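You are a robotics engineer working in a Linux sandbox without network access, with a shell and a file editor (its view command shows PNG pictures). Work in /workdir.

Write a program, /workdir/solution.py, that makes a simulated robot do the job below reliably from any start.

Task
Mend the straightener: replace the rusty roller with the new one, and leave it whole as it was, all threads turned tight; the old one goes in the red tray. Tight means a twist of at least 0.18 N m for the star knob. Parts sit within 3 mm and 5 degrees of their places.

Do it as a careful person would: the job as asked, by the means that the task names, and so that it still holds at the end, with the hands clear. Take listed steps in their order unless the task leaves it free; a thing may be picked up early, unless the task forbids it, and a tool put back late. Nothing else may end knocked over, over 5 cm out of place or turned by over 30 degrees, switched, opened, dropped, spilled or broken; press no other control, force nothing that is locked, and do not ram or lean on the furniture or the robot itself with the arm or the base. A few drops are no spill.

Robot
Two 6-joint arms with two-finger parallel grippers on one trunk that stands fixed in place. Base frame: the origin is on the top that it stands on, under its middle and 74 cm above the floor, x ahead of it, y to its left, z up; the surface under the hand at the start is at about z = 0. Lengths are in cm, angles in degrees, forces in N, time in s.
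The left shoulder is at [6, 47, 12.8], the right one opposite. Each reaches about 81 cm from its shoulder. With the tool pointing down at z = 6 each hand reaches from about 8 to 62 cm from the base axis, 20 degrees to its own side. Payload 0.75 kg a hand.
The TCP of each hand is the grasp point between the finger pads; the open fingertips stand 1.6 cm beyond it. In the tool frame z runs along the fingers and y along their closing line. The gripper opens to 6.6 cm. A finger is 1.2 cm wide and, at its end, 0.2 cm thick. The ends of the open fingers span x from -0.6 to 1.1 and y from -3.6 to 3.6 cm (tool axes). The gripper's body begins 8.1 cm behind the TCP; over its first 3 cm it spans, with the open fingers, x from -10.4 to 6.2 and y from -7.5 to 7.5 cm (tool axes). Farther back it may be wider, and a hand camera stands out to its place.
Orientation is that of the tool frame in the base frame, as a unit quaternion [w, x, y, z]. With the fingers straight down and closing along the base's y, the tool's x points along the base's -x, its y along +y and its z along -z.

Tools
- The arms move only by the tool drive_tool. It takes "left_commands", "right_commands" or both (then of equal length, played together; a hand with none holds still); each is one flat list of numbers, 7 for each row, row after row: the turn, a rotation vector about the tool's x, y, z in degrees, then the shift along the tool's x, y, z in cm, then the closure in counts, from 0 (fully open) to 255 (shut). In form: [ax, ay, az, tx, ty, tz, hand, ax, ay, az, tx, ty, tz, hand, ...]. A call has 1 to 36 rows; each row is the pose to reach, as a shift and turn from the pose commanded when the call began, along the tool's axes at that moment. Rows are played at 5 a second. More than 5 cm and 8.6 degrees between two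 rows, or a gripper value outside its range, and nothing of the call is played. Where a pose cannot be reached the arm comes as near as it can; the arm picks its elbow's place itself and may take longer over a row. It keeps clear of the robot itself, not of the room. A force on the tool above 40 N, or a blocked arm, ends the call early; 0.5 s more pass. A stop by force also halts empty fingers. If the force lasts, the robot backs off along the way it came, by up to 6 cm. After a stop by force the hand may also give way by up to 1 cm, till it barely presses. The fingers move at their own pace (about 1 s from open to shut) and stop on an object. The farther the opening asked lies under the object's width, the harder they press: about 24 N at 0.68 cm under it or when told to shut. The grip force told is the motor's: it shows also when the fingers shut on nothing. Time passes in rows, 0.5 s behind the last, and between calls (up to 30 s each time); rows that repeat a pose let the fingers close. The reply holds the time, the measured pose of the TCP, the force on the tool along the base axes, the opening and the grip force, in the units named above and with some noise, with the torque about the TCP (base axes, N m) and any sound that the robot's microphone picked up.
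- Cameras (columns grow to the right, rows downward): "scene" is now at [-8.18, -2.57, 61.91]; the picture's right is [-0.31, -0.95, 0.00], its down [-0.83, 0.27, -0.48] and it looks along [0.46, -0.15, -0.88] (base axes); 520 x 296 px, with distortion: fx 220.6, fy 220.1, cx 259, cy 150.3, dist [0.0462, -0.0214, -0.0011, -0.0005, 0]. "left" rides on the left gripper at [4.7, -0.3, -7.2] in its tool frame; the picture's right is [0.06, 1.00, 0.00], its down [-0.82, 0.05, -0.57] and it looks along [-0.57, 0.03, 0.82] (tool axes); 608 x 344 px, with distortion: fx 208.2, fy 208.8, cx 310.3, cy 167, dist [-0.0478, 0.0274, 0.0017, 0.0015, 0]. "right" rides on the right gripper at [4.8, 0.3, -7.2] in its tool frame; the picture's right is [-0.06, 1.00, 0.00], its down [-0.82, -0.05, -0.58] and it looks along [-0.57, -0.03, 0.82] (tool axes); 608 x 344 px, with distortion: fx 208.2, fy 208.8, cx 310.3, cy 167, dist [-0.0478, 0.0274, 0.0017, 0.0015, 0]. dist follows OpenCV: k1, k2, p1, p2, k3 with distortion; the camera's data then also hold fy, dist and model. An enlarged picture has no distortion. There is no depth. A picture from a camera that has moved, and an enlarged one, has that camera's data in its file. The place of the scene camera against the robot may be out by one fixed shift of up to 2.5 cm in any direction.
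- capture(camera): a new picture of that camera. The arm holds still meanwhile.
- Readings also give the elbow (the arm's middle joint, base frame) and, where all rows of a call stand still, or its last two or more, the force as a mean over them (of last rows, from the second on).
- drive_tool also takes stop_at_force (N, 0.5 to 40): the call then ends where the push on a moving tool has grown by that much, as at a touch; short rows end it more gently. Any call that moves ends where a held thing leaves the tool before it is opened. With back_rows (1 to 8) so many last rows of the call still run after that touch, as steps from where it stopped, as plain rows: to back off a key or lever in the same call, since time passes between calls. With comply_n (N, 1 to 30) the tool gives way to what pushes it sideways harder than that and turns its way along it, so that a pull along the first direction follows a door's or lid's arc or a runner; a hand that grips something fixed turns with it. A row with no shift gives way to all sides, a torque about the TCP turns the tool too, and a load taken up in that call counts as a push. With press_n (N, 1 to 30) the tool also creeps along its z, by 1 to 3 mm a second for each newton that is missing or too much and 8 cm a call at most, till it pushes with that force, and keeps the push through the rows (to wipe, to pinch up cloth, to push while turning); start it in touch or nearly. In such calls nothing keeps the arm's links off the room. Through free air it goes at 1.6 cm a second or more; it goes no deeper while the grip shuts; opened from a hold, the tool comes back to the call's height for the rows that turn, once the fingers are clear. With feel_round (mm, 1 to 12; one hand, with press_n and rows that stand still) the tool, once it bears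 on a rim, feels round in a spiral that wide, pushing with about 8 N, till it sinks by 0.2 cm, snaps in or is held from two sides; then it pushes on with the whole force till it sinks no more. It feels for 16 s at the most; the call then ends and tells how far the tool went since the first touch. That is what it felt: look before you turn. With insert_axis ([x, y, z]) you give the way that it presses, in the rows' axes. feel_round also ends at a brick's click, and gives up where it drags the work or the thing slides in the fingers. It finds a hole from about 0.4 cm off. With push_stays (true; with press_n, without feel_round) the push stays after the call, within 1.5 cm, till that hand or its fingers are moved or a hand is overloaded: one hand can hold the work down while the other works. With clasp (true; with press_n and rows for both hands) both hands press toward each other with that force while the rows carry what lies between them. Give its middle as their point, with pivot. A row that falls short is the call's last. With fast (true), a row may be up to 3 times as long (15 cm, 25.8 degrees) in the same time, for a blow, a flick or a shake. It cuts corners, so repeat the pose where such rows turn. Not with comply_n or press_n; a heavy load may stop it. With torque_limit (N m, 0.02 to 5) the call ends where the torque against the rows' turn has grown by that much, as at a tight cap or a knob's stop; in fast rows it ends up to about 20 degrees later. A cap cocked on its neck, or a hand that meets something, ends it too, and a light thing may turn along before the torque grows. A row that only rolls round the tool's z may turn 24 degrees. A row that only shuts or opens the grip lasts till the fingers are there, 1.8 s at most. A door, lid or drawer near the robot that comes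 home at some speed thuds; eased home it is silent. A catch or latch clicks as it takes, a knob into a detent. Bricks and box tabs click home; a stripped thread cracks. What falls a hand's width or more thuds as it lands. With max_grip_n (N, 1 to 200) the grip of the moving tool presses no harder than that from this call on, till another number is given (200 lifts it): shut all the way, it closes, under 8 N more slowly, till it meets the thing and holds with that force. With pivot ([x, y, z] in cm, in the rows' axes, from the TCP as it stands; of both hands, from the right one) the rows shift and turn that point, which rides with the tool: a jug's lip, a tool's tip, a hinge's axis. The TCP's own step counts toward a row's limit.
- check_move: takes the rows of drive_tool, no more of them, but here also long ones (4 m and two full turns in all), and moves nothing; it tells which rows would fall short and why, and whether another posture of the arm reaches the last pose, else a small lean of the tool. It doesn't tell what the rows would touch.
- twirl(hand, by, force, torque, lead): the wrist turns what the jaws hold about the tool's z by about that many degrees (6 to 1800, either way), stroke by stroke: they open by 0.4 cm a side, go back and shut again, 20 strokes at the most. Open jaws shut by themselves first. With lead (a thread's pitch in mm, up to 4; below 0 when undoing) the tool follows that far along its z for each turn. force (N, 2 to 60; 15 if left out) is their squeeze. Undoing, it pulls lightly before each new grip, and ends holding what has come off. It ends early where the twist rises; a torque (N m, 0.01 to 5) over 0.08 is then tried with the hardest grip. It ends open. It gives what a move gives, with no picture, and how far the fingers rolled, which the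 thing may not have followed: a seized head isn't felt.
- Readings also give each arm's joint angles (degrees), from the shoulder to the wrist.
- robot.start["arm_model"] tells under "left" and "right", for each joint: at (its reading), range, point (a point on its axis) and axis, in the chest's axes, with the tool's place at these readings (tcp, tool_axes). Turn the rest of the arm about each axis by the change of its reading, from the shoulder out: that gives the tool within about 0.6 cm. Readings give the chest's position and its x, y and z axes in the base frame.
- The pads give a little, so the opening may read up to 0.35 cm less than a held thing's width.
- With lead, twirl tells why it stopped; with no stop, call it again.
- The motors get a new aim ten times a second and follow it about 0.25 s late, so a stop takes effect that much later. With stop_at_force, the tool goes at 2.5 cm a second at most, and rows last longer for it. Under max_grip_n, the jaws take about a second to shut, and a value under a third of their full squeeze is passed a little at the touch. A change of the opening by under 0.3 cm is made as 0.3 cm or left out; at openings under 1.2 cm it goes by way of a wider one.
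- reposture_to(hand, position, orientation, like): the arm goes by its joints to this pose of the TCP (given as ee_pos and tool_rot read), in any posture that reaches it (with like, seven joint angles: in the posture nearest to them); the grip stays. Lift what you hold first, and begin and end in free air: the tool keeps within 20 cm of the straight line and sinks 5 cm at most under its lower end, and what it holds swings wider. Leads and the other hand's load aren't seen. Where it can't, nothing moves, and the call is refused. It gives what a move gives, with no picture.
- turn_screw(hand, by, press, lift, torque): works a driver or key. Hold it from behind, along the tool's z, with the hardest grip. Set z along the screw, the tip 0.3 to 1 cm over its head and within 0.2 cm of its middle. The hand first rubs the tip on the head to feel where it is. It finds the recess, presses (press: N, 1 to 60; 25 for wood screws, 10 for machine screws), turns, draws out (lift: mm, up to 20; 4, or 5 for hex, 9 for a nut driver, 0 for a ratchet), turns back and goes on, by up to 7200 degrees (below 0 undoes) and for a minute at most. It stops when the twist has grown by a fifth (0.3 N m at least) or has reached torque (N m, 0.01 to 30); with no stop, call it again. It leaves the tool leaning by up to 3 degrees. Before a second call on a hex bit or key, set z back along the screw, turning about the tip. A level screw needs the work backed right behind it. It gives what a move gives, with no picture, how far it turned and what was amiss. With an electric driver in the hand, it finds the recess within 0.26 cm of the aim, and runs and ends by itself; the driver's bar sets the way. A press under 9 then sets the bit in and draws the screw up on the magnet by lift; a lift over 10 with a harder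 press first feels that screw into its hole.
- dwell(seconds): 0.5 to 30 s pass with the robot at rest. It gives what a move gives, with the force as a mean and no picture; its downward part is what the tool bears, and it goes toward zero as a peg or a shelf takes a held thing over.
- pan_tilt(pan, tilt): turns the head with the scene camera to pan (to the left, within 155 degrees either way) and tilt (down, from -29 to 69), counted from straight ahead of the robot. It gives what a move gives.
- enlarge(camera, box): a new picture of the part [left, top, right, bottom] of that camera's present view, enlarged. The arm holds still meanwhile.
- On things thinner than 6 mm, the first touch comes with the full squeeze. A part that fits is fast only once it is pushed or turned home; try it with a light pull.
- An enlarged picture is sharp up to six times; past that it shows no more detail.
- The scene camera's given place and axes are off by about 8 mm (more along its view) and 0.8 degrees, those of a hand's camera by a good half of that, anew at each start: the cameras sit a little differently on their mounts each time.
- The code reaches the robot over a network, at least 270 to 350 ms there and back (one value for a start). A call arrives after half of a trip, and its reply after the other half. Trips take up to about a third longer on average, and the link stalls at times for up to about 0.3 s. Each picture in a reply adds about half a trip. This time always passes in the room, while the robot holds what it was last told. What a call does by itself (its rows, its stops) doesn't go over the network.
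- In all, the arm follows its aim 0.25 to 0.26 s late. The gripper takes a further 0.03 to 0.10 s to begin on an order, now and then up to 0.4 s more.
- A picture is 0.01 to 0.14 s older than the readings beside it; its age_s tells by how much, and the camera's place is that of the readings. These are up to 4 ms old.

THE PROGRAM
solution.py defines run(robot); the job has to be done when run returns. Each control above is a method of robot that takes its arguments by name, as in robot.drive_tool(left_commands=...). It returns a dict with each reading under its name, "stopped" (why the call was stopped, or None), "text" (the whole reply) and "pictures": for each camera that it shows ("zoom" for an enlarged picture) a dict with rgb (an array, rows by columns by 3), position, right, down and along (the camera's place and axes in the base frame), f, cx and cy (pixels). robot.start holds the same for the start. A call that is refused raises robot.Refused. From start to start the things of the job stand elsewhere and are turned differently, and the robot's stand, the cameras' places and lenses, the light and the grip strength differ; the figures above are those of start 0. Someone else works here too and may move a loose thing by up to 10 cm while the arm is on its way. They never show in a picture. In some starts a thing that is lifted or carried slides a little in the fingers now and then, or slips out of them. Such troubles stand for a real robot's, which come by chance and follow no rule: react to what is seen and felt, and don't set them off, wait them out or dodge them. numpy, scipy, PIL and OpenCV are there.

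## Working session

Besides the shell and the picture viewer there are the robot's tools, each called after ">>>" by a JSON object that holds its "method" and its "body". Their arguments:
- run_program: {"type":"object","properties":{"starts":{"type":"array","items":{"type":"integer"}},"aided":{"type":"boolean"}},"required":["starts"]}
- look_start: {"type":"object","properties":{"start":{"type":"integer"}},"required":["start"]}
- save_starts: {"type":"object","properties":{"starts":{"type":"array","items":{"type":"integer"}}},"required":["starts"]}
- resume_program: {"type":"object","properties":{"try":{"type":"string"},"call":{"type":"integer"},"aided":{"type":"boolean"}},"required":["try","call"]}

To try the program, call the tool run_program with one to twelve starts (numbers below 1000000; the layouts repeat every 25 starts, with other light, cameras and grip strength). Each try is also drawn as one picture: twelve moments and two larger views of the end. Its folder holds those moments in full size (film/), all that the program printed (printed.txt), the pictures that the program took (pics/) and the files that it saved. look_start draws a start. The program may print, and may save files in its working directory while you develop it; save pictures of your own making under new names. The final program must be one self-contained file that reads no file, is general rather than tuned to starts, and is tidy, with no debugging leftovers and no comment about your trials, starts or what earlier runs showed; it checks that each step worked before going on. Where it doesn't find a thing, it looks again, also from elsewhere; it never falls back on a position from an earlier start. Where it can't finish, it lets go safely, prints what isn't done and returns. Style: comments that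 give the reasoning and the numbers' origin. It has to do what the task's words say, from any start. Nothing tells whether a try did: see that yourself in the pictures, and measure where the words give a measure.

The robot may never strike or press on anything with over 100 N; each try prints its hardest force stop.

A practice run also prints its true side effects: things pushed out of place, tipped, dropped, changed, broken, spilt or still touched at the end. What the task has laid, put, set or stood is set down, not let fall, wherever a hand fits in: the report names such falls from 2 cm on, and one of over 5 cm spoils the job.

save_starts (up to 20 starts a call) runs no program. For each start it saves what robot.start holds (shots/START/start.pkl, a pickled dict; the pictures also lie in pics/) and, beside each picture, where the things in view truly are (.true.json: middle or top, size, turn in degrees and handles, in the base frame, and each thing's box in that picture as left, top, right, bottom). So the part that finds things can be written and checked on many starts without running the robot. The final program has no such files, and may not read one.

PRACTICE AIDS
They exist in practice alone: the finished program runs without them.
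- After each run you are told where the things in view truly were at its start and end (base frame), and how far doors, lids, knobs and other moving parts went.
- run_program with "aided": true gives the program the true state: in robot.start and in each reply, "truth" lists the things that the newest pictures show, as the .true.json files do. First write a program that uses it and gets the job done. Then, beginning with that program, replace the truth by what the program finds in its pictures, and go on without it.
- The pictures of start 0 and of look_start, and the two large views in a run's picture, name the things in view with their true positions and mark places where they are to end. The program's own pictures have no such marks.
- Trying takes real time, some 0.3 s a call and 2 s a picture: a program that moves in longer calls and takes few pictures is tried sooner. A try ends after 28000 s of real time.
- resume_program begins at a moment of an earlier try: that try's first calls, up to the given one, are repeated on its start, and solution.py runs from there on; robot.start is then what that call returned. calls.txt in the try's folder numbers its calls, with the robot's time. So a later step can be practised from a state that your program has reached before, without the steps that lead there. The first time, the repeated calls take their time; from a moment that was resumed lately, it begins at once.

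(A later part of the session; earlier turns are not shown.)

View /workdir/tmp/o.png

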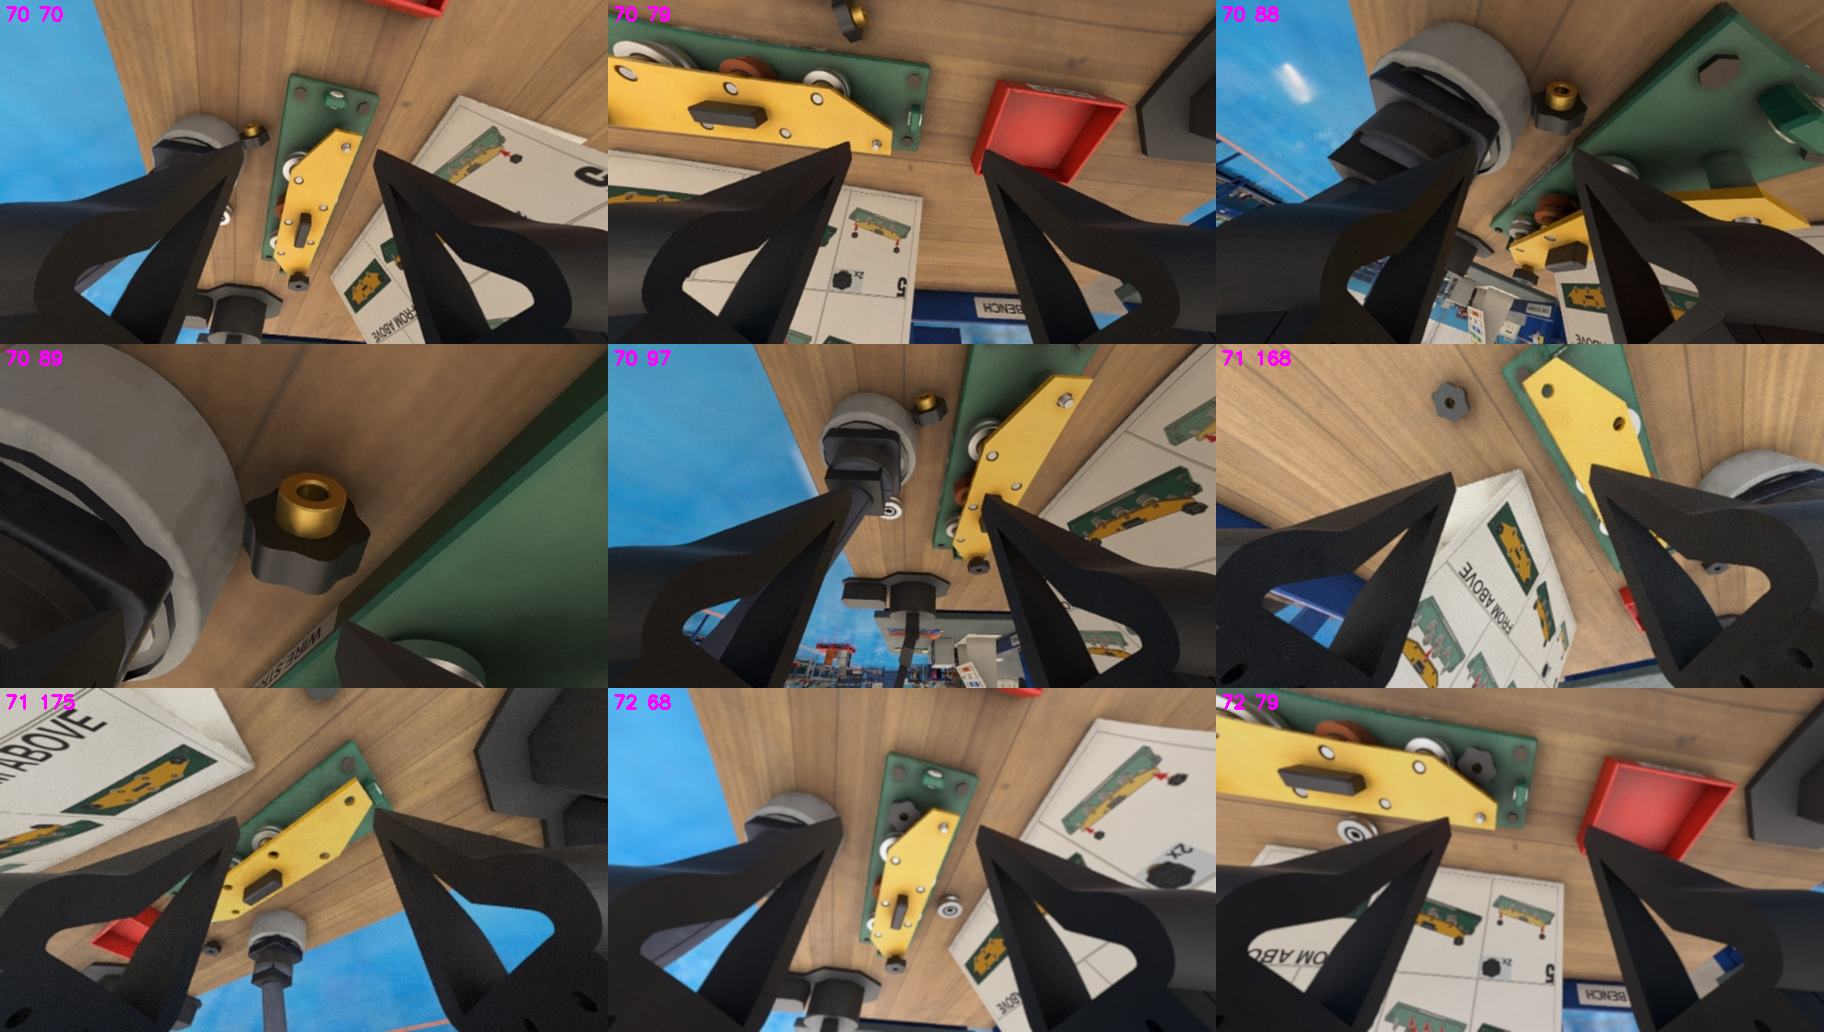

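```bash
cd /workdir; ls; wc -l src/* ; cat build.sh; cat e.py; cat e3.py; cat drop.py
```

```text
__pycache__
build.sh
dev.py
devhead.py
drop.py
e.py
e2.py
e3.py
layouts.txt
old
pics
runs
sheet.py
shots
solution.py
src
start0
tmp
  109 src/a_geom.py
  289 src/b_fit.py
  235 src/c_models.py
  310 src/d_arm.py
  224 src/e_bench.py
  172 src/f_sight.py
  295 src/g_hands.py
  209 src/h_job.py
   17 src/z_run.py
 1860 total
#!/bin/bash
# build.sh [experiment file]
cd /workdir
if [ -n "$1" ]; then cat src/[a-j]_*.py devhead.py $1 > solution.py; else cat src/[a-z]_*.py > solution.py; fi
python3 -m py_compile solution.py

def run(robot):
    job=Job(robot)
    try:
        for name,f in job.steps():
            P('=====',name);f()
        P('ALL DONE');print('ALL DONE')
    except Exception as e:
        P(_tb.format_exc());print('FAILED',name,repr(e))
    _dump(robot)

# dev only: let go of the load in the middle of a carry
_DROP={'arm':None}
_drive=Arm.drive
def _dropping(self,rows,**k):
    d=_DROP.get('at')
    if d is not None and self.load and self.load.name==_DROP['part'] and _DROP.get('armed') and not k:
        R=np.array(rows,float).reshape(-1,7);T=self.read_tool()
        far=np.array([length((T[:3,:3]@r[3:6])[:2]) for r in R])
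        if far.max()>d:
            i=int(np.argmax(far>d));R=R[:i+3];R[max(i-1,0):,6]=max(0,round(255*(1-(self.load.grip.width+1.0)/6.6)));_DROP['at']=None
            P('DROP',self.load.name,'at',carry(T,R[i,3:6]));rows=R.ravel()
    return _drive(self,rows,**k)
Arm.drive=_dropping
_follow=Hands.follow
def _fol(self,arm,*a,**k):
    _DROP['armed']=True
    try: return _follow(self,arm,*a,**k)
    finally: _DROP['armed']=False
Hands.follow=_fol
def plan_drop(part,distance): _DROP.update(part=part.name,at=distance)
def seed_of(robot): return int(robot.start['pictures']['scene']['rgb'].astype(np.int64).sum()%100000)

trace(Sight,'spot_fallen',lambda s,r,eye,th,*a,**k:f"{eye.name} {th.name} {r} mid {carry(inverse(s.bench.straightener)@th.place,th.middle)} lean {lean(th.place):.0f} true {tru(th.name,th.place[:3,3])}")
trace(Hands,'any_grasp',lambda s,r,arm,p:f"{arm.name} {p.name} "+('None' if r is None else f"{r[:3,3]} lean {180-lean(r):.0f} grip {[g is p.grip for g in p.grips].index(True)}"))
trace(Hands,'set_down',lambda s,r,arm,g:f"lean {180-lean(g):.0f}")
def run(robot):
    job=Job(robot);b=job.bench;rng=np.random.default_rng(seed_of(robot))
    parts=[None,b.knobs[1],b.knobs[0],b.plate,None,b.collar,b.rusty,b.spare,b.collar,b.plate,b.knobs[0],b.knobs[1],None]
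    try:
        for (name,f),part in zip(job.steps(),parts):
            _DROP['at']=None
            if part and rng.random()<0.4: plan_drop(part,rng.uniform(2,7));print('drop planned:',name)
            P('=====',name);f()
        P('ALL DONE');print('ALL DONE')
    except Exception as e:
        P(_tb.format_exc());print('FAILED',name,repr(e))
    _dump(robot)

# dev only: let go of the load in the middle of a carry
_DROP={'arm':None}
_drive=Arm.drive
def _dropping(self,rows,**k):
    d=_DROP.get('at')
    if d is not None and self.load and self.load.name==_DROP['part'] and _DROP.get('armed') and not k:
        R=np.array(rows,float).reshape(-1,7);T=self.read_tool()
        far=np.array([length((T[:3,:3]@r[3:6])[:2]) for r in R])
        if far.max()>d:
            i=int(np.argmax(far>d));R=R[:i+3];R[max(i-1,0):,6]=max(0,round(255*(1-(self.load.grip.width+1.0)/6.6)));_DROP['at']=None
            P('DROP',self.load.name,'at',carry(T,R[i,3:6]));rows=R.ravel()
    return _drive(self,rows,**k)
Arm.drive=_dropping
_follow=Hands.follow
def _fol(self,arm,*a,**k):
    _DROP['armed']=True
    try: return _follow(self,arm,*a,**k)
    finally: _DROP['armed']=False
Hands.follow=_fol
def plan_drop(part,distance): _DROP.update(part=part.name,at=distance)
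def seed_of(robot): return int(robot.start['pictures']['scene']['rgb'].astype(np.int64).sum()%100000)
```

```bash
cd /workdir; cat src/a_geom.py src/b_fit.py
```

```text
from collections import namedtuple
from functools import cache
from heapq import heappop, heappush
from itertools import groupby, islice, product

import cv2
import numpy as np
from scipy.spatial import ConvexHull
from scipy.spatial.transform import Rotation


class Mishap(Exception):
    """A move went otherwise than planned; the step can be tried again."""


class Trouble(Exception):
    """A step did not work, and trying it again has not helped."""


# ---------------------------------------------------------------- geometry
# Poses are 4 x 4 matrices; lengths are in cm and angles in degrees.

UP = np.array([0.0, 0.0, 1.0])


def rot(vector):
    return Rotation.from_rotvec(vector, degrees=True).as_matrix()


def rot_vector(matrix):
    return Rotation.from_matrix(matrix).as_rotvec(degrees=True)


def rot_z(angle):
    return rot([0, 0, angle])


def pose(at=(0, 0, 0), turn=np.eye(3)):
    result = np.eye(4)
    result[:3, :3], result[:3, 3] = turn, at
    return result


def inverse(frame):
    return pose(-frame[:3, :3].T @ frame[:3, 3], frame[:3, :3].T)


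def carry(frame, points):
    return np.asarray(points, float) @ frame[:3, :3].T + frame[:3, 3]


def shifted(frame, by):
    return pose(frame[:3, 3] + by, frame[:3, :3])


def raised(frame, by):
    return shifted(frame, by * UP)


def turned(frame, angle):
    """A frame turned about its own z axis."""
    return frame @ pose(turn=rot_z(angle))


def aligned(frame, way):
    """A frame turned about its own z axis until its y axis comes nearest to a direction."""
    return turned(frame, bearing(way @ frame[:3, :3]) - 90)


def nearest_rotation(axes):
    """The rotation whose columns are these (rounded) axes."""
    return Rotation.from_matrix(np.array(axes, float).T).as_matrix()


def wrap(angle, period=360):
    return (angle + period / 2) % period - period / 2


def bearing(vector):
    return np.degrees(np.arctan2(vector[1], vector[0]))


def length(vector):
    return float(np.linalg.norm(vector))


def apart(frame, other):
    """How far two poses are from each other, with 8 degrees counting as 1 cm."""
    return length(frame[:3, 3] - other[:3, 3]) + length(rot_vector(frame[:3, :3] @ other[:3, :3].T)) / 8


def lean(frame):
    """Angle between a frame's z axis and the vertical."""
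    return np.degrees(np.arccos(np.clip(frame[2, 2], -1, 1)))


def levelled(frame):
    return pose(frame[:3, 3], rot_z(bearing(frame[:3, 1]) - 90))


def pointing_down(at, heading):
    """Tool pose with the fingers straight down and the hand camera looking toward heading."""
    return pose(at, rot_z(heading) @ np.diag([-1.0, 1.0, -1.0]))


def heading_of(tool):
    return bearing(tool[:3, 1]) - 90


# ---------------------------------------------------------------- pictures and edge fitting
# Every thing is found by laying a model of its edges on the picture and moving the model
# until its edges lie on the picture's.

class View:
    """One picture with its lens, the place given for its camera, and the channels to search."""

    def __init__(self, picture):
        self.rgb = picture["rgb"]
        self.size = np.array(self.rgb.shape[1::-1])
        self.focal = np.array([picture["f"], picture.get("fy", picture["f"])])
        self.centre = np.array([picture["cx"], picture["cy"]])
        self.dist = np.array(picture.get("dist", [0] * 5), float)
        self.given = pose(picture["position"],
                          nearest_rotation([picture["right"], picture["down"], picture["along"]]))
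        smooth = cv2.GaussianBlur(self.rgb.astype(np.float32) / 255, (0, 0), 0.7)
        red, green, blue = cv2.split(smooth)
        light = 0.3 * red + 0.59 * green + 0.11 * blue
        # The cameras blur colour more than brightness, so colour is scaled by an equally
        # blurred brightness; that keeps its edges in place.
        level = cv2.GaussianBlur(light, (0, 0), 1.0) + 0.04
        self.channels = {"light": light, "green": 1.3 * (green - red) / level,
                         "yellow": (green - blue) / level, "warm": 0.7 * (red - blue) / level}

    def project(self, points):
        """Pixels of points in the camera's frame."""
        flat = points[..., :2] / np.maximum(points[..., 2:], 0.3)
        x, y = flat[..., 0], flat[..., 1]
        r2 = np.minimum(x * x + y * y, 4)
        k1, k2, p1, p2, k3 = self.dist
        gain = 1 + r2 * (k1 + r2 * (k2 + r2 * k3))
        return self.centre + self.focal * np.stack(
            [x * gain + 2 * p1 * x * y + p2 * (r2 + 2 * x * x),
             y * gain + p1 * (r2 + 2 * y * y) + 2 * p2 * x * y], -1)

    def contains(self, points, margin=3):
        pixels = self.project(points)
        return (points[..., 2] > 1) & ((pixels > margin) & (pixels < self.size - 1 - margin)).all(-1)

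    def sample(self, image, pixels):
        pixels = pixels.astype(np.float32)
        return cv2.remap(image, pixels[..., 0], pixels[..., 1], cv2.INTER_CUBIC,
                         borderMode=cv2.BORDER_REPLICATE)


class Solid:
    """A convex body that hides what lies behind it."""

    def __init__(self, corners, margin=0.0):
        self.corners = np.array(corners, float)
        self.faces = np.unique(ConvexHull(corners).equations.round(5), axis=0)
        self.faces[:, 3] -= margin
        self.centre = self.corners.mean(0)
        self.radius = np.linalg.norm(self.corners - self.centre, axis=1).max() + 4 * margin

    def hides(self, frame, points):
        """Which points (camera frame) are hidden when the body stands at frame."""
        centre = frame[:3, :3] @ self.centre + frame[:3, 3]
        hidden = (points @ centre) ** 2 > (centre @ centre - self.radius ** 2) * np.einsum("ij,ij->i", points, points)
        if hidden.any():  # only the rays that pass through its bounding ball need a closer look
            local = inverse(frame)
            start = carry(local, points[hidden])
            depth = start @ self.faces[:, :3].T + self.faces[:, 3]
            rate = (local[:3, 3] - start) @ self.faces[:, :3].T
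            with np.errstate(all="ignore"):
                cut = -depth / rate
            hidden[hidden] = np.where(rate > 0, cut, 1).min(1) - np.where(rate < 0, cut, 0).max(1) > 0.004
        return hidden

    def distance(self, points):
        """How far outside the body the nearest of these points lies, at least."""
        return (points @ self.faces[:, :3].T + self.faces[:, 3]).max(1).min()


def prism(outline, foot, top):
    return Solid([(x, y, z) for x, y in outline for z in (foot, top)])


# An edge runs along a level outline (places and outward normals). Its profile lists the body's
# corners there as (outward offset, height); the one on the skyline is the edge that shows.
# sign is +1 where the channel is higher inside the outline, -1 where it is higher outside,
# and 0 where that depends on the background. An edge is not hidden by the solid of its owner.
Edge = namedtuple("Edge", "places normals profile channel sign owner")


# A tint names points on a thing and the range within which a channel lies there. Points that are
# buried in the thing stand for whichever side of it lies in front of them.
Tint = namedtuple("Tint", "points channel low high buried", defaults=[False])


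class Model:
    """The edges of a thing, the solids of which it is made and its colour, in its own frame."""

    def __init__(self, edges, solids, *tints):
        self.edges, self.solids, self.tints = edges, solids, tints
        self.corners = np.array([corner for _, solid in solids for corner in solid.corners])

    def colour_share(self, view, frame, covers=()):
        """The share of points with the right colour if the thing stands at frame, for the worst tint in sight."""
        shares = []
        for points, channel, low, high, buried in self.tints:
            points = carry(frame, points)
            points = points[view.contains(points) & uncovered(points, covers if buried else [(self, frame), *covers])]
            if len(points) > 2:
                values = view.sample(view.channels[channel], view.project(points)[None])
                shares.append(np.mean((low < values) & (values < high)))
        return min(shares, default=0.0)

    def has_colour(self, view, frame, covers=()):
        return self.colour_share(view, frame, covers) > 0.65

    def hides(self, frame, points, skip=None):
        hidden = np.zeros(len(points), bool)
        for name, solid in self.solids:
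            if name != skip:
                hidden |= solid.hides(frame, points)
        return hidden

    def distance(self, frame, points):
        local = carry(inverse(frame), points)
        return min(solid.distance(local) for _, solid in self.solids)

    def marks(self, frame):
        """For each edge: its visible points with their tangents and normals, channel and sign."""
        eye = inverse(frame)[:3, 3]
        for edge in self.edges:
            profile = np.array(edge.profile, float)
            ahead = ((eye[:2] - edge.places) * edge.normals).sum(1)[:, None]
            spread = (profile[:, 0] - ahead) / np.maximum(eye[2] - profile[:, 1], 0.1)
            corner = profile[spread.argmax(1)]
            points = np.c_[edge.places + edge.normals * corner[:, :1], corner[:, 1]]
            shown = ~self.hides(frame, carry(frame, points), edge.owner)
            normals = np.c_[edge.normals, np.zeros(len(points))][shown]
            yield points[shown], np.cross(UP, normals), normals, edge.channel, edge.sign


class Shape(Model):
    """A model that holds from every side, less finely: each edge is the skyline of a prism."""

    def marks(self, frame):
        eye = inverse(frame)[:3, 3]
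        for places, normals, profile, channel, sign, owner in self.edges:
            foot, top = profile[0][1], profile[-1][1]
            places, normals = (np.c_[values, np.zeros(len(values))] for values in (places, normals))
            front, along = ((eye - places) * normals).sum(1) > 0, np.cross(UP, normals)
            flanks = front != np.roll(front, 1)
            lines = [(front != (eye[2] > top), top, along, normals + UP),
                     (front != (eye[2] < foot), foot, along, normals - UP)]
            lines += [(flanks, height, 0 * along + UP, normals) for height in np.arange(foot + 0.1, top, 0.2)]
            points, tangents, outward = np.hstack([np.array([places + height * UP, tangent, out])[:, use]
                                                   for use, height, tangent, out in lines])
            shown = ~self.hides(frame, carry(frame, points), owner)
            yield points[shown], tangents[shown], outward[shown], channel, sign


def strongest_step(view, pixels, across, channel, sign, reach):
    """Search across an edge: the pixels of the best step in the channel, and whether there is one."""
    offsets = np.arange(-reach - 1, reach + 1.01, 0.5)
    values = view.sample(view.channels[channel], pixels[:, None] + offsets[:, None] * across[:, None])
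    steps = values[:, :-2] - values[:, 2:]
    steps = steps * sign if sign else np.abs(steps)
    offsets = offsets[1:-1]
    best = 1 + (steps * np.exp(-0.5 * (offsets / reach) ** 2))[:, 1:-1].argmax(1)
    before, peak, after = (steps[np.arange(len(best)), best + k] for k in (-1, 0, 1))
    vertex = 0.25 * (before - after) / np.minimum(before - 2 * peak + after, -1e-6)
    found = (peak >= np.maximum(before, after)) & (peak > 0.02)  # 0.02: above the cameras' grain
    return pixels + (offsets[best] + np.clip(vertex, -0.5, 0.5))[:, None] * across, found


def uncovered(points, covers):
    """Which points (camera frame) are hidden by none of the covers, given as (model, frame)."""
    free = np.ones(len(points), bool)
    for model, frame in covers:
        free &= ~model.hides(frame, points)
    return free


def match_edges(views, model, frame, reach, covers):
    """Pair the model's visible edge points with steps in the pictures, up to reach degrees off."""
    matches = []
    for points, tangents, normals, channel, sign in model.marks(frame):
        seen = carry(frame, points)
        free = uncovered(seen, covers)
        for view in views:
            use = free & view.contains(seen)
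            if not use.any():
                continue
            pixels = view.project(seen[use])
            along, outward = (view.project(carry(frame, points[use] + 0.01 * way[use])) - pixels
                              for way in (tangents, normals))
            across = along[:, ::-1] * [1, -1] / np.linalg.norm(along, axis=1)[:, None]
            across *= np.where((across * outward).sum(1) < 0, -1, 1)[:, None]
            span = max(2.5, np.radians(reach) * view.focal[0])
            hits, found = strongest_step(view, pixels, across, channel, sign, span)
            matches.append((view, points[use], across, hits, found, span))
    return matches


# frame: the thing in the camera's frame. count and share: edge points that lie on an edge of the
# picture. doubt: standard deviations of the three turns and three shifts.
Fit = namedtuple("Fit", "frame count share doubt")


def fit_model(views, model, guess, reach, freedom, pivot=np.eye(4), covers=()):
    """Move a model from guess (camera frame) onto the pictures, which share one camera place.

    reach is how far off the edges may be at first, in degrees of view. freedom gives the expected
    errors of the guess as turns and shifts of pivot, a frame within the model's. covers lists the
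    things that may stand in front.
    """
    freedom = np.array(freedom, float)
    change = np.zeros(6)

    def moved(by):
        return guess @ pivot @ pose(by[3:], rot(by[:3])) @ inverse(pivot)

    def misses(by):
        frame = moved(by)
        return np.concatenate([((view.project(carry(frame, points)) - hits) * across).sum(1)
                               for view, points, across, hits, _, _ in matches])

    stages = [reach * 0.6 ** k for k in range(12) if reach * 0.6 ** k > 0.3] + [0.2, 0.2]
    for stage in stages:
        matches = match_edges(views, model, moved(change), stage, covers)
        if not matches:
            return Fit(guess, 0, 0.0, freedom)
        found = np.concatenate([match[4] for match in matches])
        scale = np.concatenate([np.full(len(match[4]), max(0.5, match[5] / 3 - 0.4)) for match in matches])
        for _ in range(4):
            miss = misses(change)
            slopes = np.stack([misses(change + step) - miss for step in 1e-3 * np.eye(6)], 1) / 1e-3
            # Far misses belong to other things and get no say. Neighbouring points err
            # together, so five of them count as one measurement.
            weights = found / (1 + (miss / scale) ** 2) ** 2 / scale ** 2 / 5
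            normal = slopes.T @ (slopes * weights[:, None]) + np.diag(freedom ** -2)
            change -= np.linalg.solve(normal, slopes.T @ (weights * miss) + change / freedom ** 2)
    good = found & (np.abs(misses(change)) < 1)
    return Fit(moved(change), int(good.sum()), good.mean(), np.sqrt(np.diag(np.linalg.inv(normal))))


def level_stances(yaws):
    return [pose(turn=rot_z(yaw)) for yaw in yaws]


def search(view, camera, model, centre, radius, stances, step, covers=(), count=3):
    """The likeliest frames of a thing that stands within radius of centre, at its height.

    stances lists the frames that it may have, reckoned from where it stands. The picture is laid
    flat at the height of each edge, in cells of step cm. Every place and stance is then scored by
    how well the slopes there agree with the model's edges, and the best are checked for colour.
    """
    rim = int(max(np.abs(carry(stance, model.corners)[:, :2]).max() for stance in stances) / step) + 2
    cells = int(radius / step)
    offsets = step * np.arange(-cells - rim, cells + rim + 1)
    xs, ys = np.meshgrid(centre[0] + offsets, centre[1] + offsets, indexing="ij")

    @cache
    def layer(level):
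        points = carry(inverse(camera), np.dstack([xs, ys, np.full_like(xs, centre[2] + level * step)]))
        return view.project(points), view.contains(points) & uncovered(points.reshape(-1, 3), covers).reshape(xs.shape)

    @cache
    def slopes(level, channel):
        pixels, shown = layer(level)
        slope = np.array(np.gradient(cv2.GaussianBlur(view.sample(view.channels[channel], pixels), (0, 0), 0.7)))
        return slope * (shown / (np.hypot(*slope) + 0.1)).astype(np.float32)  # no edge counts above 1

    size = 2 * cells + 1
    scores = np.zeros((len(stances), size, size), np.float32)
    for score, stance in zip(scores, stances):
        frame = inverse(camera) @ shifted(stance, centre)
        for points, tangents, normals, channel, sign in model.marks(frame):
            across = np.cross(tangents, points - inverse(frame)[:3, 3])
            across = (across * (across * normals).sum(1)[:, None] @ stance[:3, :3].T)[:, :2]
            across /= np.linalg.norm(across, axis=1)[:, None] + 1e-9
            spots, distinct = np.unique(np.round(carry(stance, points) / step).astype(int), axis=0, return_index=True)
            stride = 1 + len(spots) // 50
            for (row, column, level), (across_x, across_y) in zip((spots[::stride] + (rim, rim, 0)).tolist(),
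                                                                  across[distinct[::stride]].tolist()):
                slope = slopes(level, channel)[:, row:row + size, column:column + size]
                agreement = across_x * slope[0] + across_y * slope[1]
                score += -sign * agreement if sign else np.abs(agreement)
    best = scores.max(0)
    peaks = np.argwhere((best == cv2.dilate(best, np.ones((9, 9), np.uint8))) & (best > 0))
    frames = (shifted(stances[scores[:, row, column].argmax()], centre + step * np.array([row - cells, column - cells, 0]))
              for row, column in sorted(peaks, key=lambda peak: -best[tuple(peak)]))
    return list(islice((frame for frame in frames if model.has_colour(view, inverse(camera) @ frame, covers)), count))
```

```bash
cd /workdir; cat src/c_models.py
```

```text
# ---------------------------------------------------------------- the things
# All sizes were measured in enlarged pictures. The straightener's frame lies on the bench under
# its middle, with x toward the row of two rollers and the studs; a loose thing's frame lies in the
# middle of its underside.

AXLES = [(-1.9, 0.0), (-1.9, -7.2), (-1.9, 7.2), (1.9, -3.6), (1.9, 3.6)]
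STUDS = [(1.9, -12.5), (1.9, 12.5)]
BASE_TOP, ROLLER_SEAT, COLLAR_SEAT, PLATE_SEAT, KNOB_SEAT = 2.0, 2.4, 4.4, 5.5, 6.1
AXLE_TOP, STUD_TOP = 6.05, 6.9
TRAY_FLOOR = 0.4
PLATE_OUTLINE = [(-2.9, -8.4), (0.5, -13.9), (3.1, -13.9), (3.1, 13.9), (0.5, 13.9), (-2.9, 8.4)]

# Colours as a channel and its range. In "green" the wood has -0.3, rust -0.8 and the tray -2.
BRASS, GREY, STEEL, RUST = ("yellow", 0.3, 2), ("warm", -0.3, 0.3), ("green", -0.3, 0.3), ("green", -1.5, -0.45)


def circle(centre, radius, count):
    """Places and outward normals round a circle."""
    angles = (np.arange(count) + 0.5) * 2 * np.pi / count
    normals = np.c_[np.cos(angles), np.sin(angles)]
    return centre + radius * normals, normals


def polygon(corners, step=0.3, gap=0.2):
    """Places and outward normals along an anticlockwise polygon, clear of its corners."""
    places, normals = [], []
    for start, end in zip(np.array(corners), np.roll(corners, -1, 0)):
        side = length(end - start)
        way = (end - start) / side
        for distance in np.linspace(gap, side - gap, max(2, int(side / step))):
            places.append(start + distance * way)
            normals.append((way[1], -way[0]))
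    return np.array(places), np.array(normals)


def rectangle(centre, half_x, half_y):
    return np.array([(-1, -1), (1, -1), (1, 1), (-1, 1)]) * (half_x, half_y) + centre


def cylinder(centre, radius, foot, top):
    return prism(circle(centre, radius + 0.08, 14)[0], foot, top)


def ring(centre, radius, height, sign, owner, count=48):
    """A circle on a level face that is lighter (sign 1) or darker (-1) inside."""
    return Edge(*circle(centre, radius, count), [(0, height)], "light", sign, owner)


def spots(radius, height):
    """Points round a circle on a level face, at which to take its colour."""
    return np.c_[circle((0, 0), radius, 16)[0], np.full(16, height)]


def roller_model(rusty):
    """A roller shows its rim, both edges of the bearing's black seal, and its bore."""
    rim = (Edge(*circle((0, 0), 2.0, 48), [(0, 0.05), (0, 1.95)], "green", -1, "body") if rusty
           else ring((0, 0), 1.985, 2, 1, "body"))
    seal_and_bore = [ring((0, 0), radius, 2, sign, "body") for radius, sign in ((1.247, -1), (0.845, 1), (0.628, -1))]
    return Model([rim] + seal_and_bore, [("body", cylinder((0, 0), 2.0, 0, 2))],
                 Tint(spots(1.6, 2), *(RUST if rusty else STEEL)))


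def roller_shape(rusty):
    skylines = [Edge(*circle((0, 0), 2.0, 48), [(0, 0), (0, 2)], channel, sign, "body")
                for channel, sign in (("green" if rusty else "warm", -1), ("light", 0))]
    seals = [ring((0, 0), radius, face, sign, None, 24) for radius, sign in ((1.247, -1), (0.845, 1)) for face in (0, 2)]
    return Shape(skylines + seals, roller_model(rusty).solids,
                 Tint(spots(1.6, 1), *(RUST if rusty else STEEL), buried=True))


def collar_model():
    return Model([ring((0, 0), 1.02, 0.98, 1, "body"), ring((0, 0), 0.635, 1, -1, "body"),
                  Edge(*circle((0, 0), 1.03, 24), [(0, 0.03), (0, 0.97)], "yellow", 1, "body")],
                 [("body", cylinder((0, 0), 1.03, 0, 1))], Tint(spots(0.8, 1), *BRASS))


def collar_shape():
    skylines = [Edge(*circle((0, 0), 1.03, 36), [(0, 0), (0, 1)], channel, sign, "body")
                for channel, sign in (("yellow", 1), ("light", 0))]
    return Shape(skylines + [ring((0, 0), 0.635, face, -1, None, 24) for face in (0, 1)], collar_model().solids,
                 Tint(spots(0.8, 0.5), *BRASS, buried=True))


def knob_model():
    """Its colour is taken close to the hole, where a knob that lies on its head shows its brass hub."""
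    angles = (np.arange(72) + 0.5) * 2 * np.pi / 72
    radius, slope = 1.665 + 0.135 * np.cos(6 * angles), -0.81 * np.sin(6 * angles)  # six lobes
    out, along = np.c_[np.cos(angles), np.sin(angles)], np.c_[-np.sin(angles), np.cos(angles)]
    normals = (radius[:, None] * out - slope[:, None] * along) / np.hypot(radius, slope)[:, None]
    return Model([Edge(radius[:, None] * out, normals, [(0, 0.9), (0, 2.1)], "light", -1, "body"),
                  ring((0, 0), 0.5, 2.1, -1, "body", 30)],
                 [("body", cylinder((0, 0), 1.8, 0, 2.1))], Tint(spots(0.7, 2.1), *GREY))


def knob_shape():
    lobes, hole = knob_model().edges
    return Shape([lobes, lobes._replace(channel="warm"), hole._replace(owner=None),
                  Edge(*circle((0, 0), 0.86, 30), [(0, 0), (0, 0.9)], "yellow", 1, "hub"),
                  ring((0, 0), 0.86, 0, 1, None, 24), ring((0, 0), 0.42, 0, -1, None, 20)],
                 [("body", cylinder((0, 0), 1.6, 0.9, 2.1)), ("hub", cylinder((0, 0), 0.8, 0, 0.9))],
                 Tint(spots(1.3, 1.5), *GREY, buried=True), Tint(spots(0.7, 2.11), *GREY), Tint(spots(0.65, -0.01), *BRASS))


def plate_model(foot=0.0):
    top = foot + 0.6
    edges = [Edge(*polygon(PLATE_OUTLINE, 0.6), [(0, foot), (0, top)], "yellow", 1, "plate"),
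             Edge(*polygon(PLATE_OUTLINE), [(0, foot), (0, top)], "light", 1, "plate"),
             Edge(*polygon(rectangle((0, 0), 0.7, 2.5), gap=0.4),
                  [(0, top), (0, top + 1.8), (-0.2, top + 2)], "light", -1, "handle")]
    edges += [ring(axle, 0.565, top, -1, "plate", 20) for axle in AXLES]
    edges += [ring(stud, 0.507, top, -1, "plate", 20) for stud in STUDS]
    return Model(edges, [("plate", prism(np.array(PLATE_OUTLINE) * (1.03, 1.01), foot, top - 0.01)),
                         ("handle", prism(rectangle((0, 0), 0.8, 2.6), top, top + 2))],
                 Tint([(2.6, y, top) for y in range(-11, 12)], *BRASS),
                 Tint([(0, y / 2, top + 2.01) for y in range(-4, 5)], "yellow", -1, 0.3))


def plate_shape():
    model = plate_model()
    holes = [ring(pin, 0.55, face, -1, None, 12) for pin in AXLES + STUDS for face in (0, 0.6)]
    return Shape(model.edges[:3] + holes, model.solids, *model.tints, Tint([(0, y, -0.01) for y in range(-7, 8)], *BRASS))


@cache
def straightener_model(plate=True, open_axle=None):
    """The straightener less its knobs, with or without the plate, and with open_axle left bare."""
    edges = [Edge(*polygon(rectangle((0, 0), 5, 17)), [(0, 0), (0, 1.85), (-0.15, BASE_TOP)], "green", 1, "base")]
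    solids = [("base", prism(rectangle((0, 0), 5, 17), 0, BASE_TOP - 0.05))]
    for end in (-1, 1):
        solids.append(("guide", prism(rectangle((0, 15.5 * end), 1.3, 0.65), BASE_TOP, 4.8)))
        for side in (-1, 1):
            bolt = circle((3.5 * side, 15.5 * end), 0.7, 6)[0]
            edges.append(Edge(*polygon(bolt), [(0, BASE_TOP), (0, 2.5)], "green", -1, None))
    for stud in STUDS:
        solids.append((("post", stud), cylinder(stud, 0.9, BASE_TOP, PLATE_SEAT - 0.01)))
        solids.append((("stud", stud), cylinder(stud, 0.35, PLATE_SEAT, STUD_TOP - 0.01)))
        edges += [ring(stud, 0.888, PLATE_SEAT, 1, None, 24), ring(stud, 0.282, STUD_TOP, 1, None, 16)]
    for axle in AXLES:
        solids.append((("axle", axle), cylinder(axle, 0.45, BASE_TOP, AXLE_TOP - 0.01)))
        edges.append(ring(axle, 0.38, AXLE_TOP, 1, "plate", 20))
        if axle != open_axle:
            solids.append((("roller", axle), cylinder(axle, 2.0, ROLLER_SEAT, COLLAR_SEAT - 0.01)))
            solids.append((("collar", axle), cylinder(axle, 1.0, COLLAR_SEAT, 5.39)))
            edges.append(ring(axle, 1.247, COLLAR_SEAT, -1, None, 36))
            if not plate:
                edges += [ring(axle, 1.985, COLLAR_SEAT, 1, None), ring(axle, 0.635, 5.4, -1, None, 20)]
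    if plate:
        bridge = plate_model(PLATE_SEAT)
        edges, solids = edges + bridge.edges, solids + bridge.solids
    return Model(edges, solids, Tint([(x, y, BASE_TOP) for x in (-4.4, 4.4) for y in range(-14, 15)], "green", 0.1, 2))


def tray_model():
    walls = [prism(rectangle(centre, half_x, half_y), 0, 3.5) for centre, half_x, half_y in
             (((5.25, 0), 0.25, 6.5), ((-5.25, 0), 0.25, 6.5), ((0, 6.25), 5.5, 0.25), ((0, -6.25), 5.5, 0.25))]
    return Model([Edge(*polygon(rectangle((0, 0), 5.5, 6.5)), [(0, 0), (0, 3.5)], "green", -1, "wall")],
                 [("wall", wall) for wall in walls], Tint(spots(4, TRAY_FLOOR), "green", -3, -1.0))


def leaflet_model():
    """A folded card, 42 wide, 19.3 deep and 26.5 high, printed toward -x; its ridge lies 4 behind
    the middle. It is greyer than the wood along its foot and up the sides of its front."""
    edges = [Edge(np.array([(-9.65, y) for y in range(-20, 21, 2)]), np.tile((-1.0, 0.0), (21, 1)),
                  [(0, 0)], "warm", -1, "card")]
    face = []
    for height in range(1, 12):
        x = np.interp(height, (0, 26.5), (-9.65, 4))
        edges.append(Edge(np.array([(x, -21), (x, 21)]), np.array([(0, -1.0), (0, 1.0)]),
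                          [(0, height)], "warm", -1, "card"))
        face += [(x, y, height) for y in range(-18, 19, 6)]
    corners = [(x, y, 0) for x, y in rectangle((0, 0), 9.65, 21)] + [(4, -21, 26.5), (4, 21, 26.5)]
    return Model(edges, [("card", Solid(corners))], Tint(face, "warm", -0.2, 0.31))


def stand_model(shoulders):
    """The head's mast, which leans back, and the feet of the arms; all stand on the bench."""
    mast = Solid([(x, y, z) for z in (0, 42) for x, y in circle((-0.24 * z, 0), 3.3, 8)[0]])
    solids = [cylinder((0, 0), 5.2, 0, 6), mast]
    for x, y, _ in shoulders:
        solids += [cylinder((x, y), 10.6, 0, 1.2), cylinder((x, y), 6.4, 0, 17),
                   prism(rectangle((x - 13, y), 6.5, 5.0), 0, 9)]
    return Model([], [("stand", solid) for solid in solids])


def filled_box(low, high, step):
    axes = [np.linspace(a, b, int(np.ceil((b - a) / step)) + 1) for a, b in zip(low, high)]
    return np.stack(np.meshgrid(*axes), -1).reshape(-1, 3)


# The hand behind its fingers is a cross: the rail, the motor, the camera, and the wrist above them.
HAND_BODY = np.vstack([filled_box((-3.5, -7.5, -11.5), (3.0, 7.5, -8.1), 3),
                       filled_box((-10.4, -3.3, -14), (-4.5, 3.3, -8.1), 3),
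                       filled_box((3.5, -2.2, -10), (6.5, 2.2, -6.2), 3),
                       filled_box((-4, -4, -24), (4, 4, -14), 4)])


class Fingers(Model):
    """The two fingers at an opening, in the tool's frame, as triangulated from the hand cameras."""

    # Corners of one finger as (x, y beyond half the opening, z): the inner and outer corner of
    # its end on the camera's side, the far corner, and points up the two long edges that show.
    NEAR, OUTER, FAR = (0.9, 0.007, 1.6), (0.9, 0.162, 1.6), (-0.087, -0.007, 1.565)
    BACK, SPINE = (1.627, 1.747, -2.0), (-1.378, 0.356, -2.0)
    BLADE = Solid([NEAR, OUTER, FAR, (2.5, 3.7, -6.4), (2.5, 0.5, -6.4), (-3, 0.7, -6.4), (-3, 3.7, -6.4)], 0.12)
    ROOT = prism(rectangle((-1.0, 5.0), 3.5, 4.7), -9, -3.7)

    def __init__(self, opening):
        super().__init__([], [])
        self.half = np.array([0, opening / 2, 0])

    def hides(self, frame, points, skip=None):
        hidden = np.zeros(len(points), bool)
        for side in (-1, 1):
            finger = frame @ np.diag([1.0, side, 1.0, 1.0]) @ pose(self.half)
            hidden |= self.BLADE.hides(finger, points) | self.ROOT.hides(finger, points)
        return hidden

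    def points(self):
        """Points all over both blades, which widen from the ends at the rates of the corners above."""
        blade = np.array([(x, y, 1.6 - up) for up in np.arange(0, 9, 0.8)
                          for x in np.linspace(-0.1 - 0.36 * up, 0.9 + 0.2 * up, 3)
                          for y in (0.05 * up, 0.16 + 0.44 * up)]) + self.half
        return np.vstack([blade, blade * (1, -1, 1)])

    def marks(self, frame):
        for side in (-1, 1):
            for start, end, count, outward in ((self.OUTER, self.BACK, 25, (1, 0, 0.5)),
                                               (self.NEAR, self.FAR, 10, (0, -1, 0)),
                                               (self.FAR, self.SPINE, 25, (0, -1, 0))):
                way = np.subtract(end, start)
                points = start + np.linspace(0.08, 0.92, count)[:, None] * way + self.half
                yield (*(np.broadcast_to(v, points.shape) * (1, side, 1) for v in (points, way, outward)),
                       "light", -1)
```

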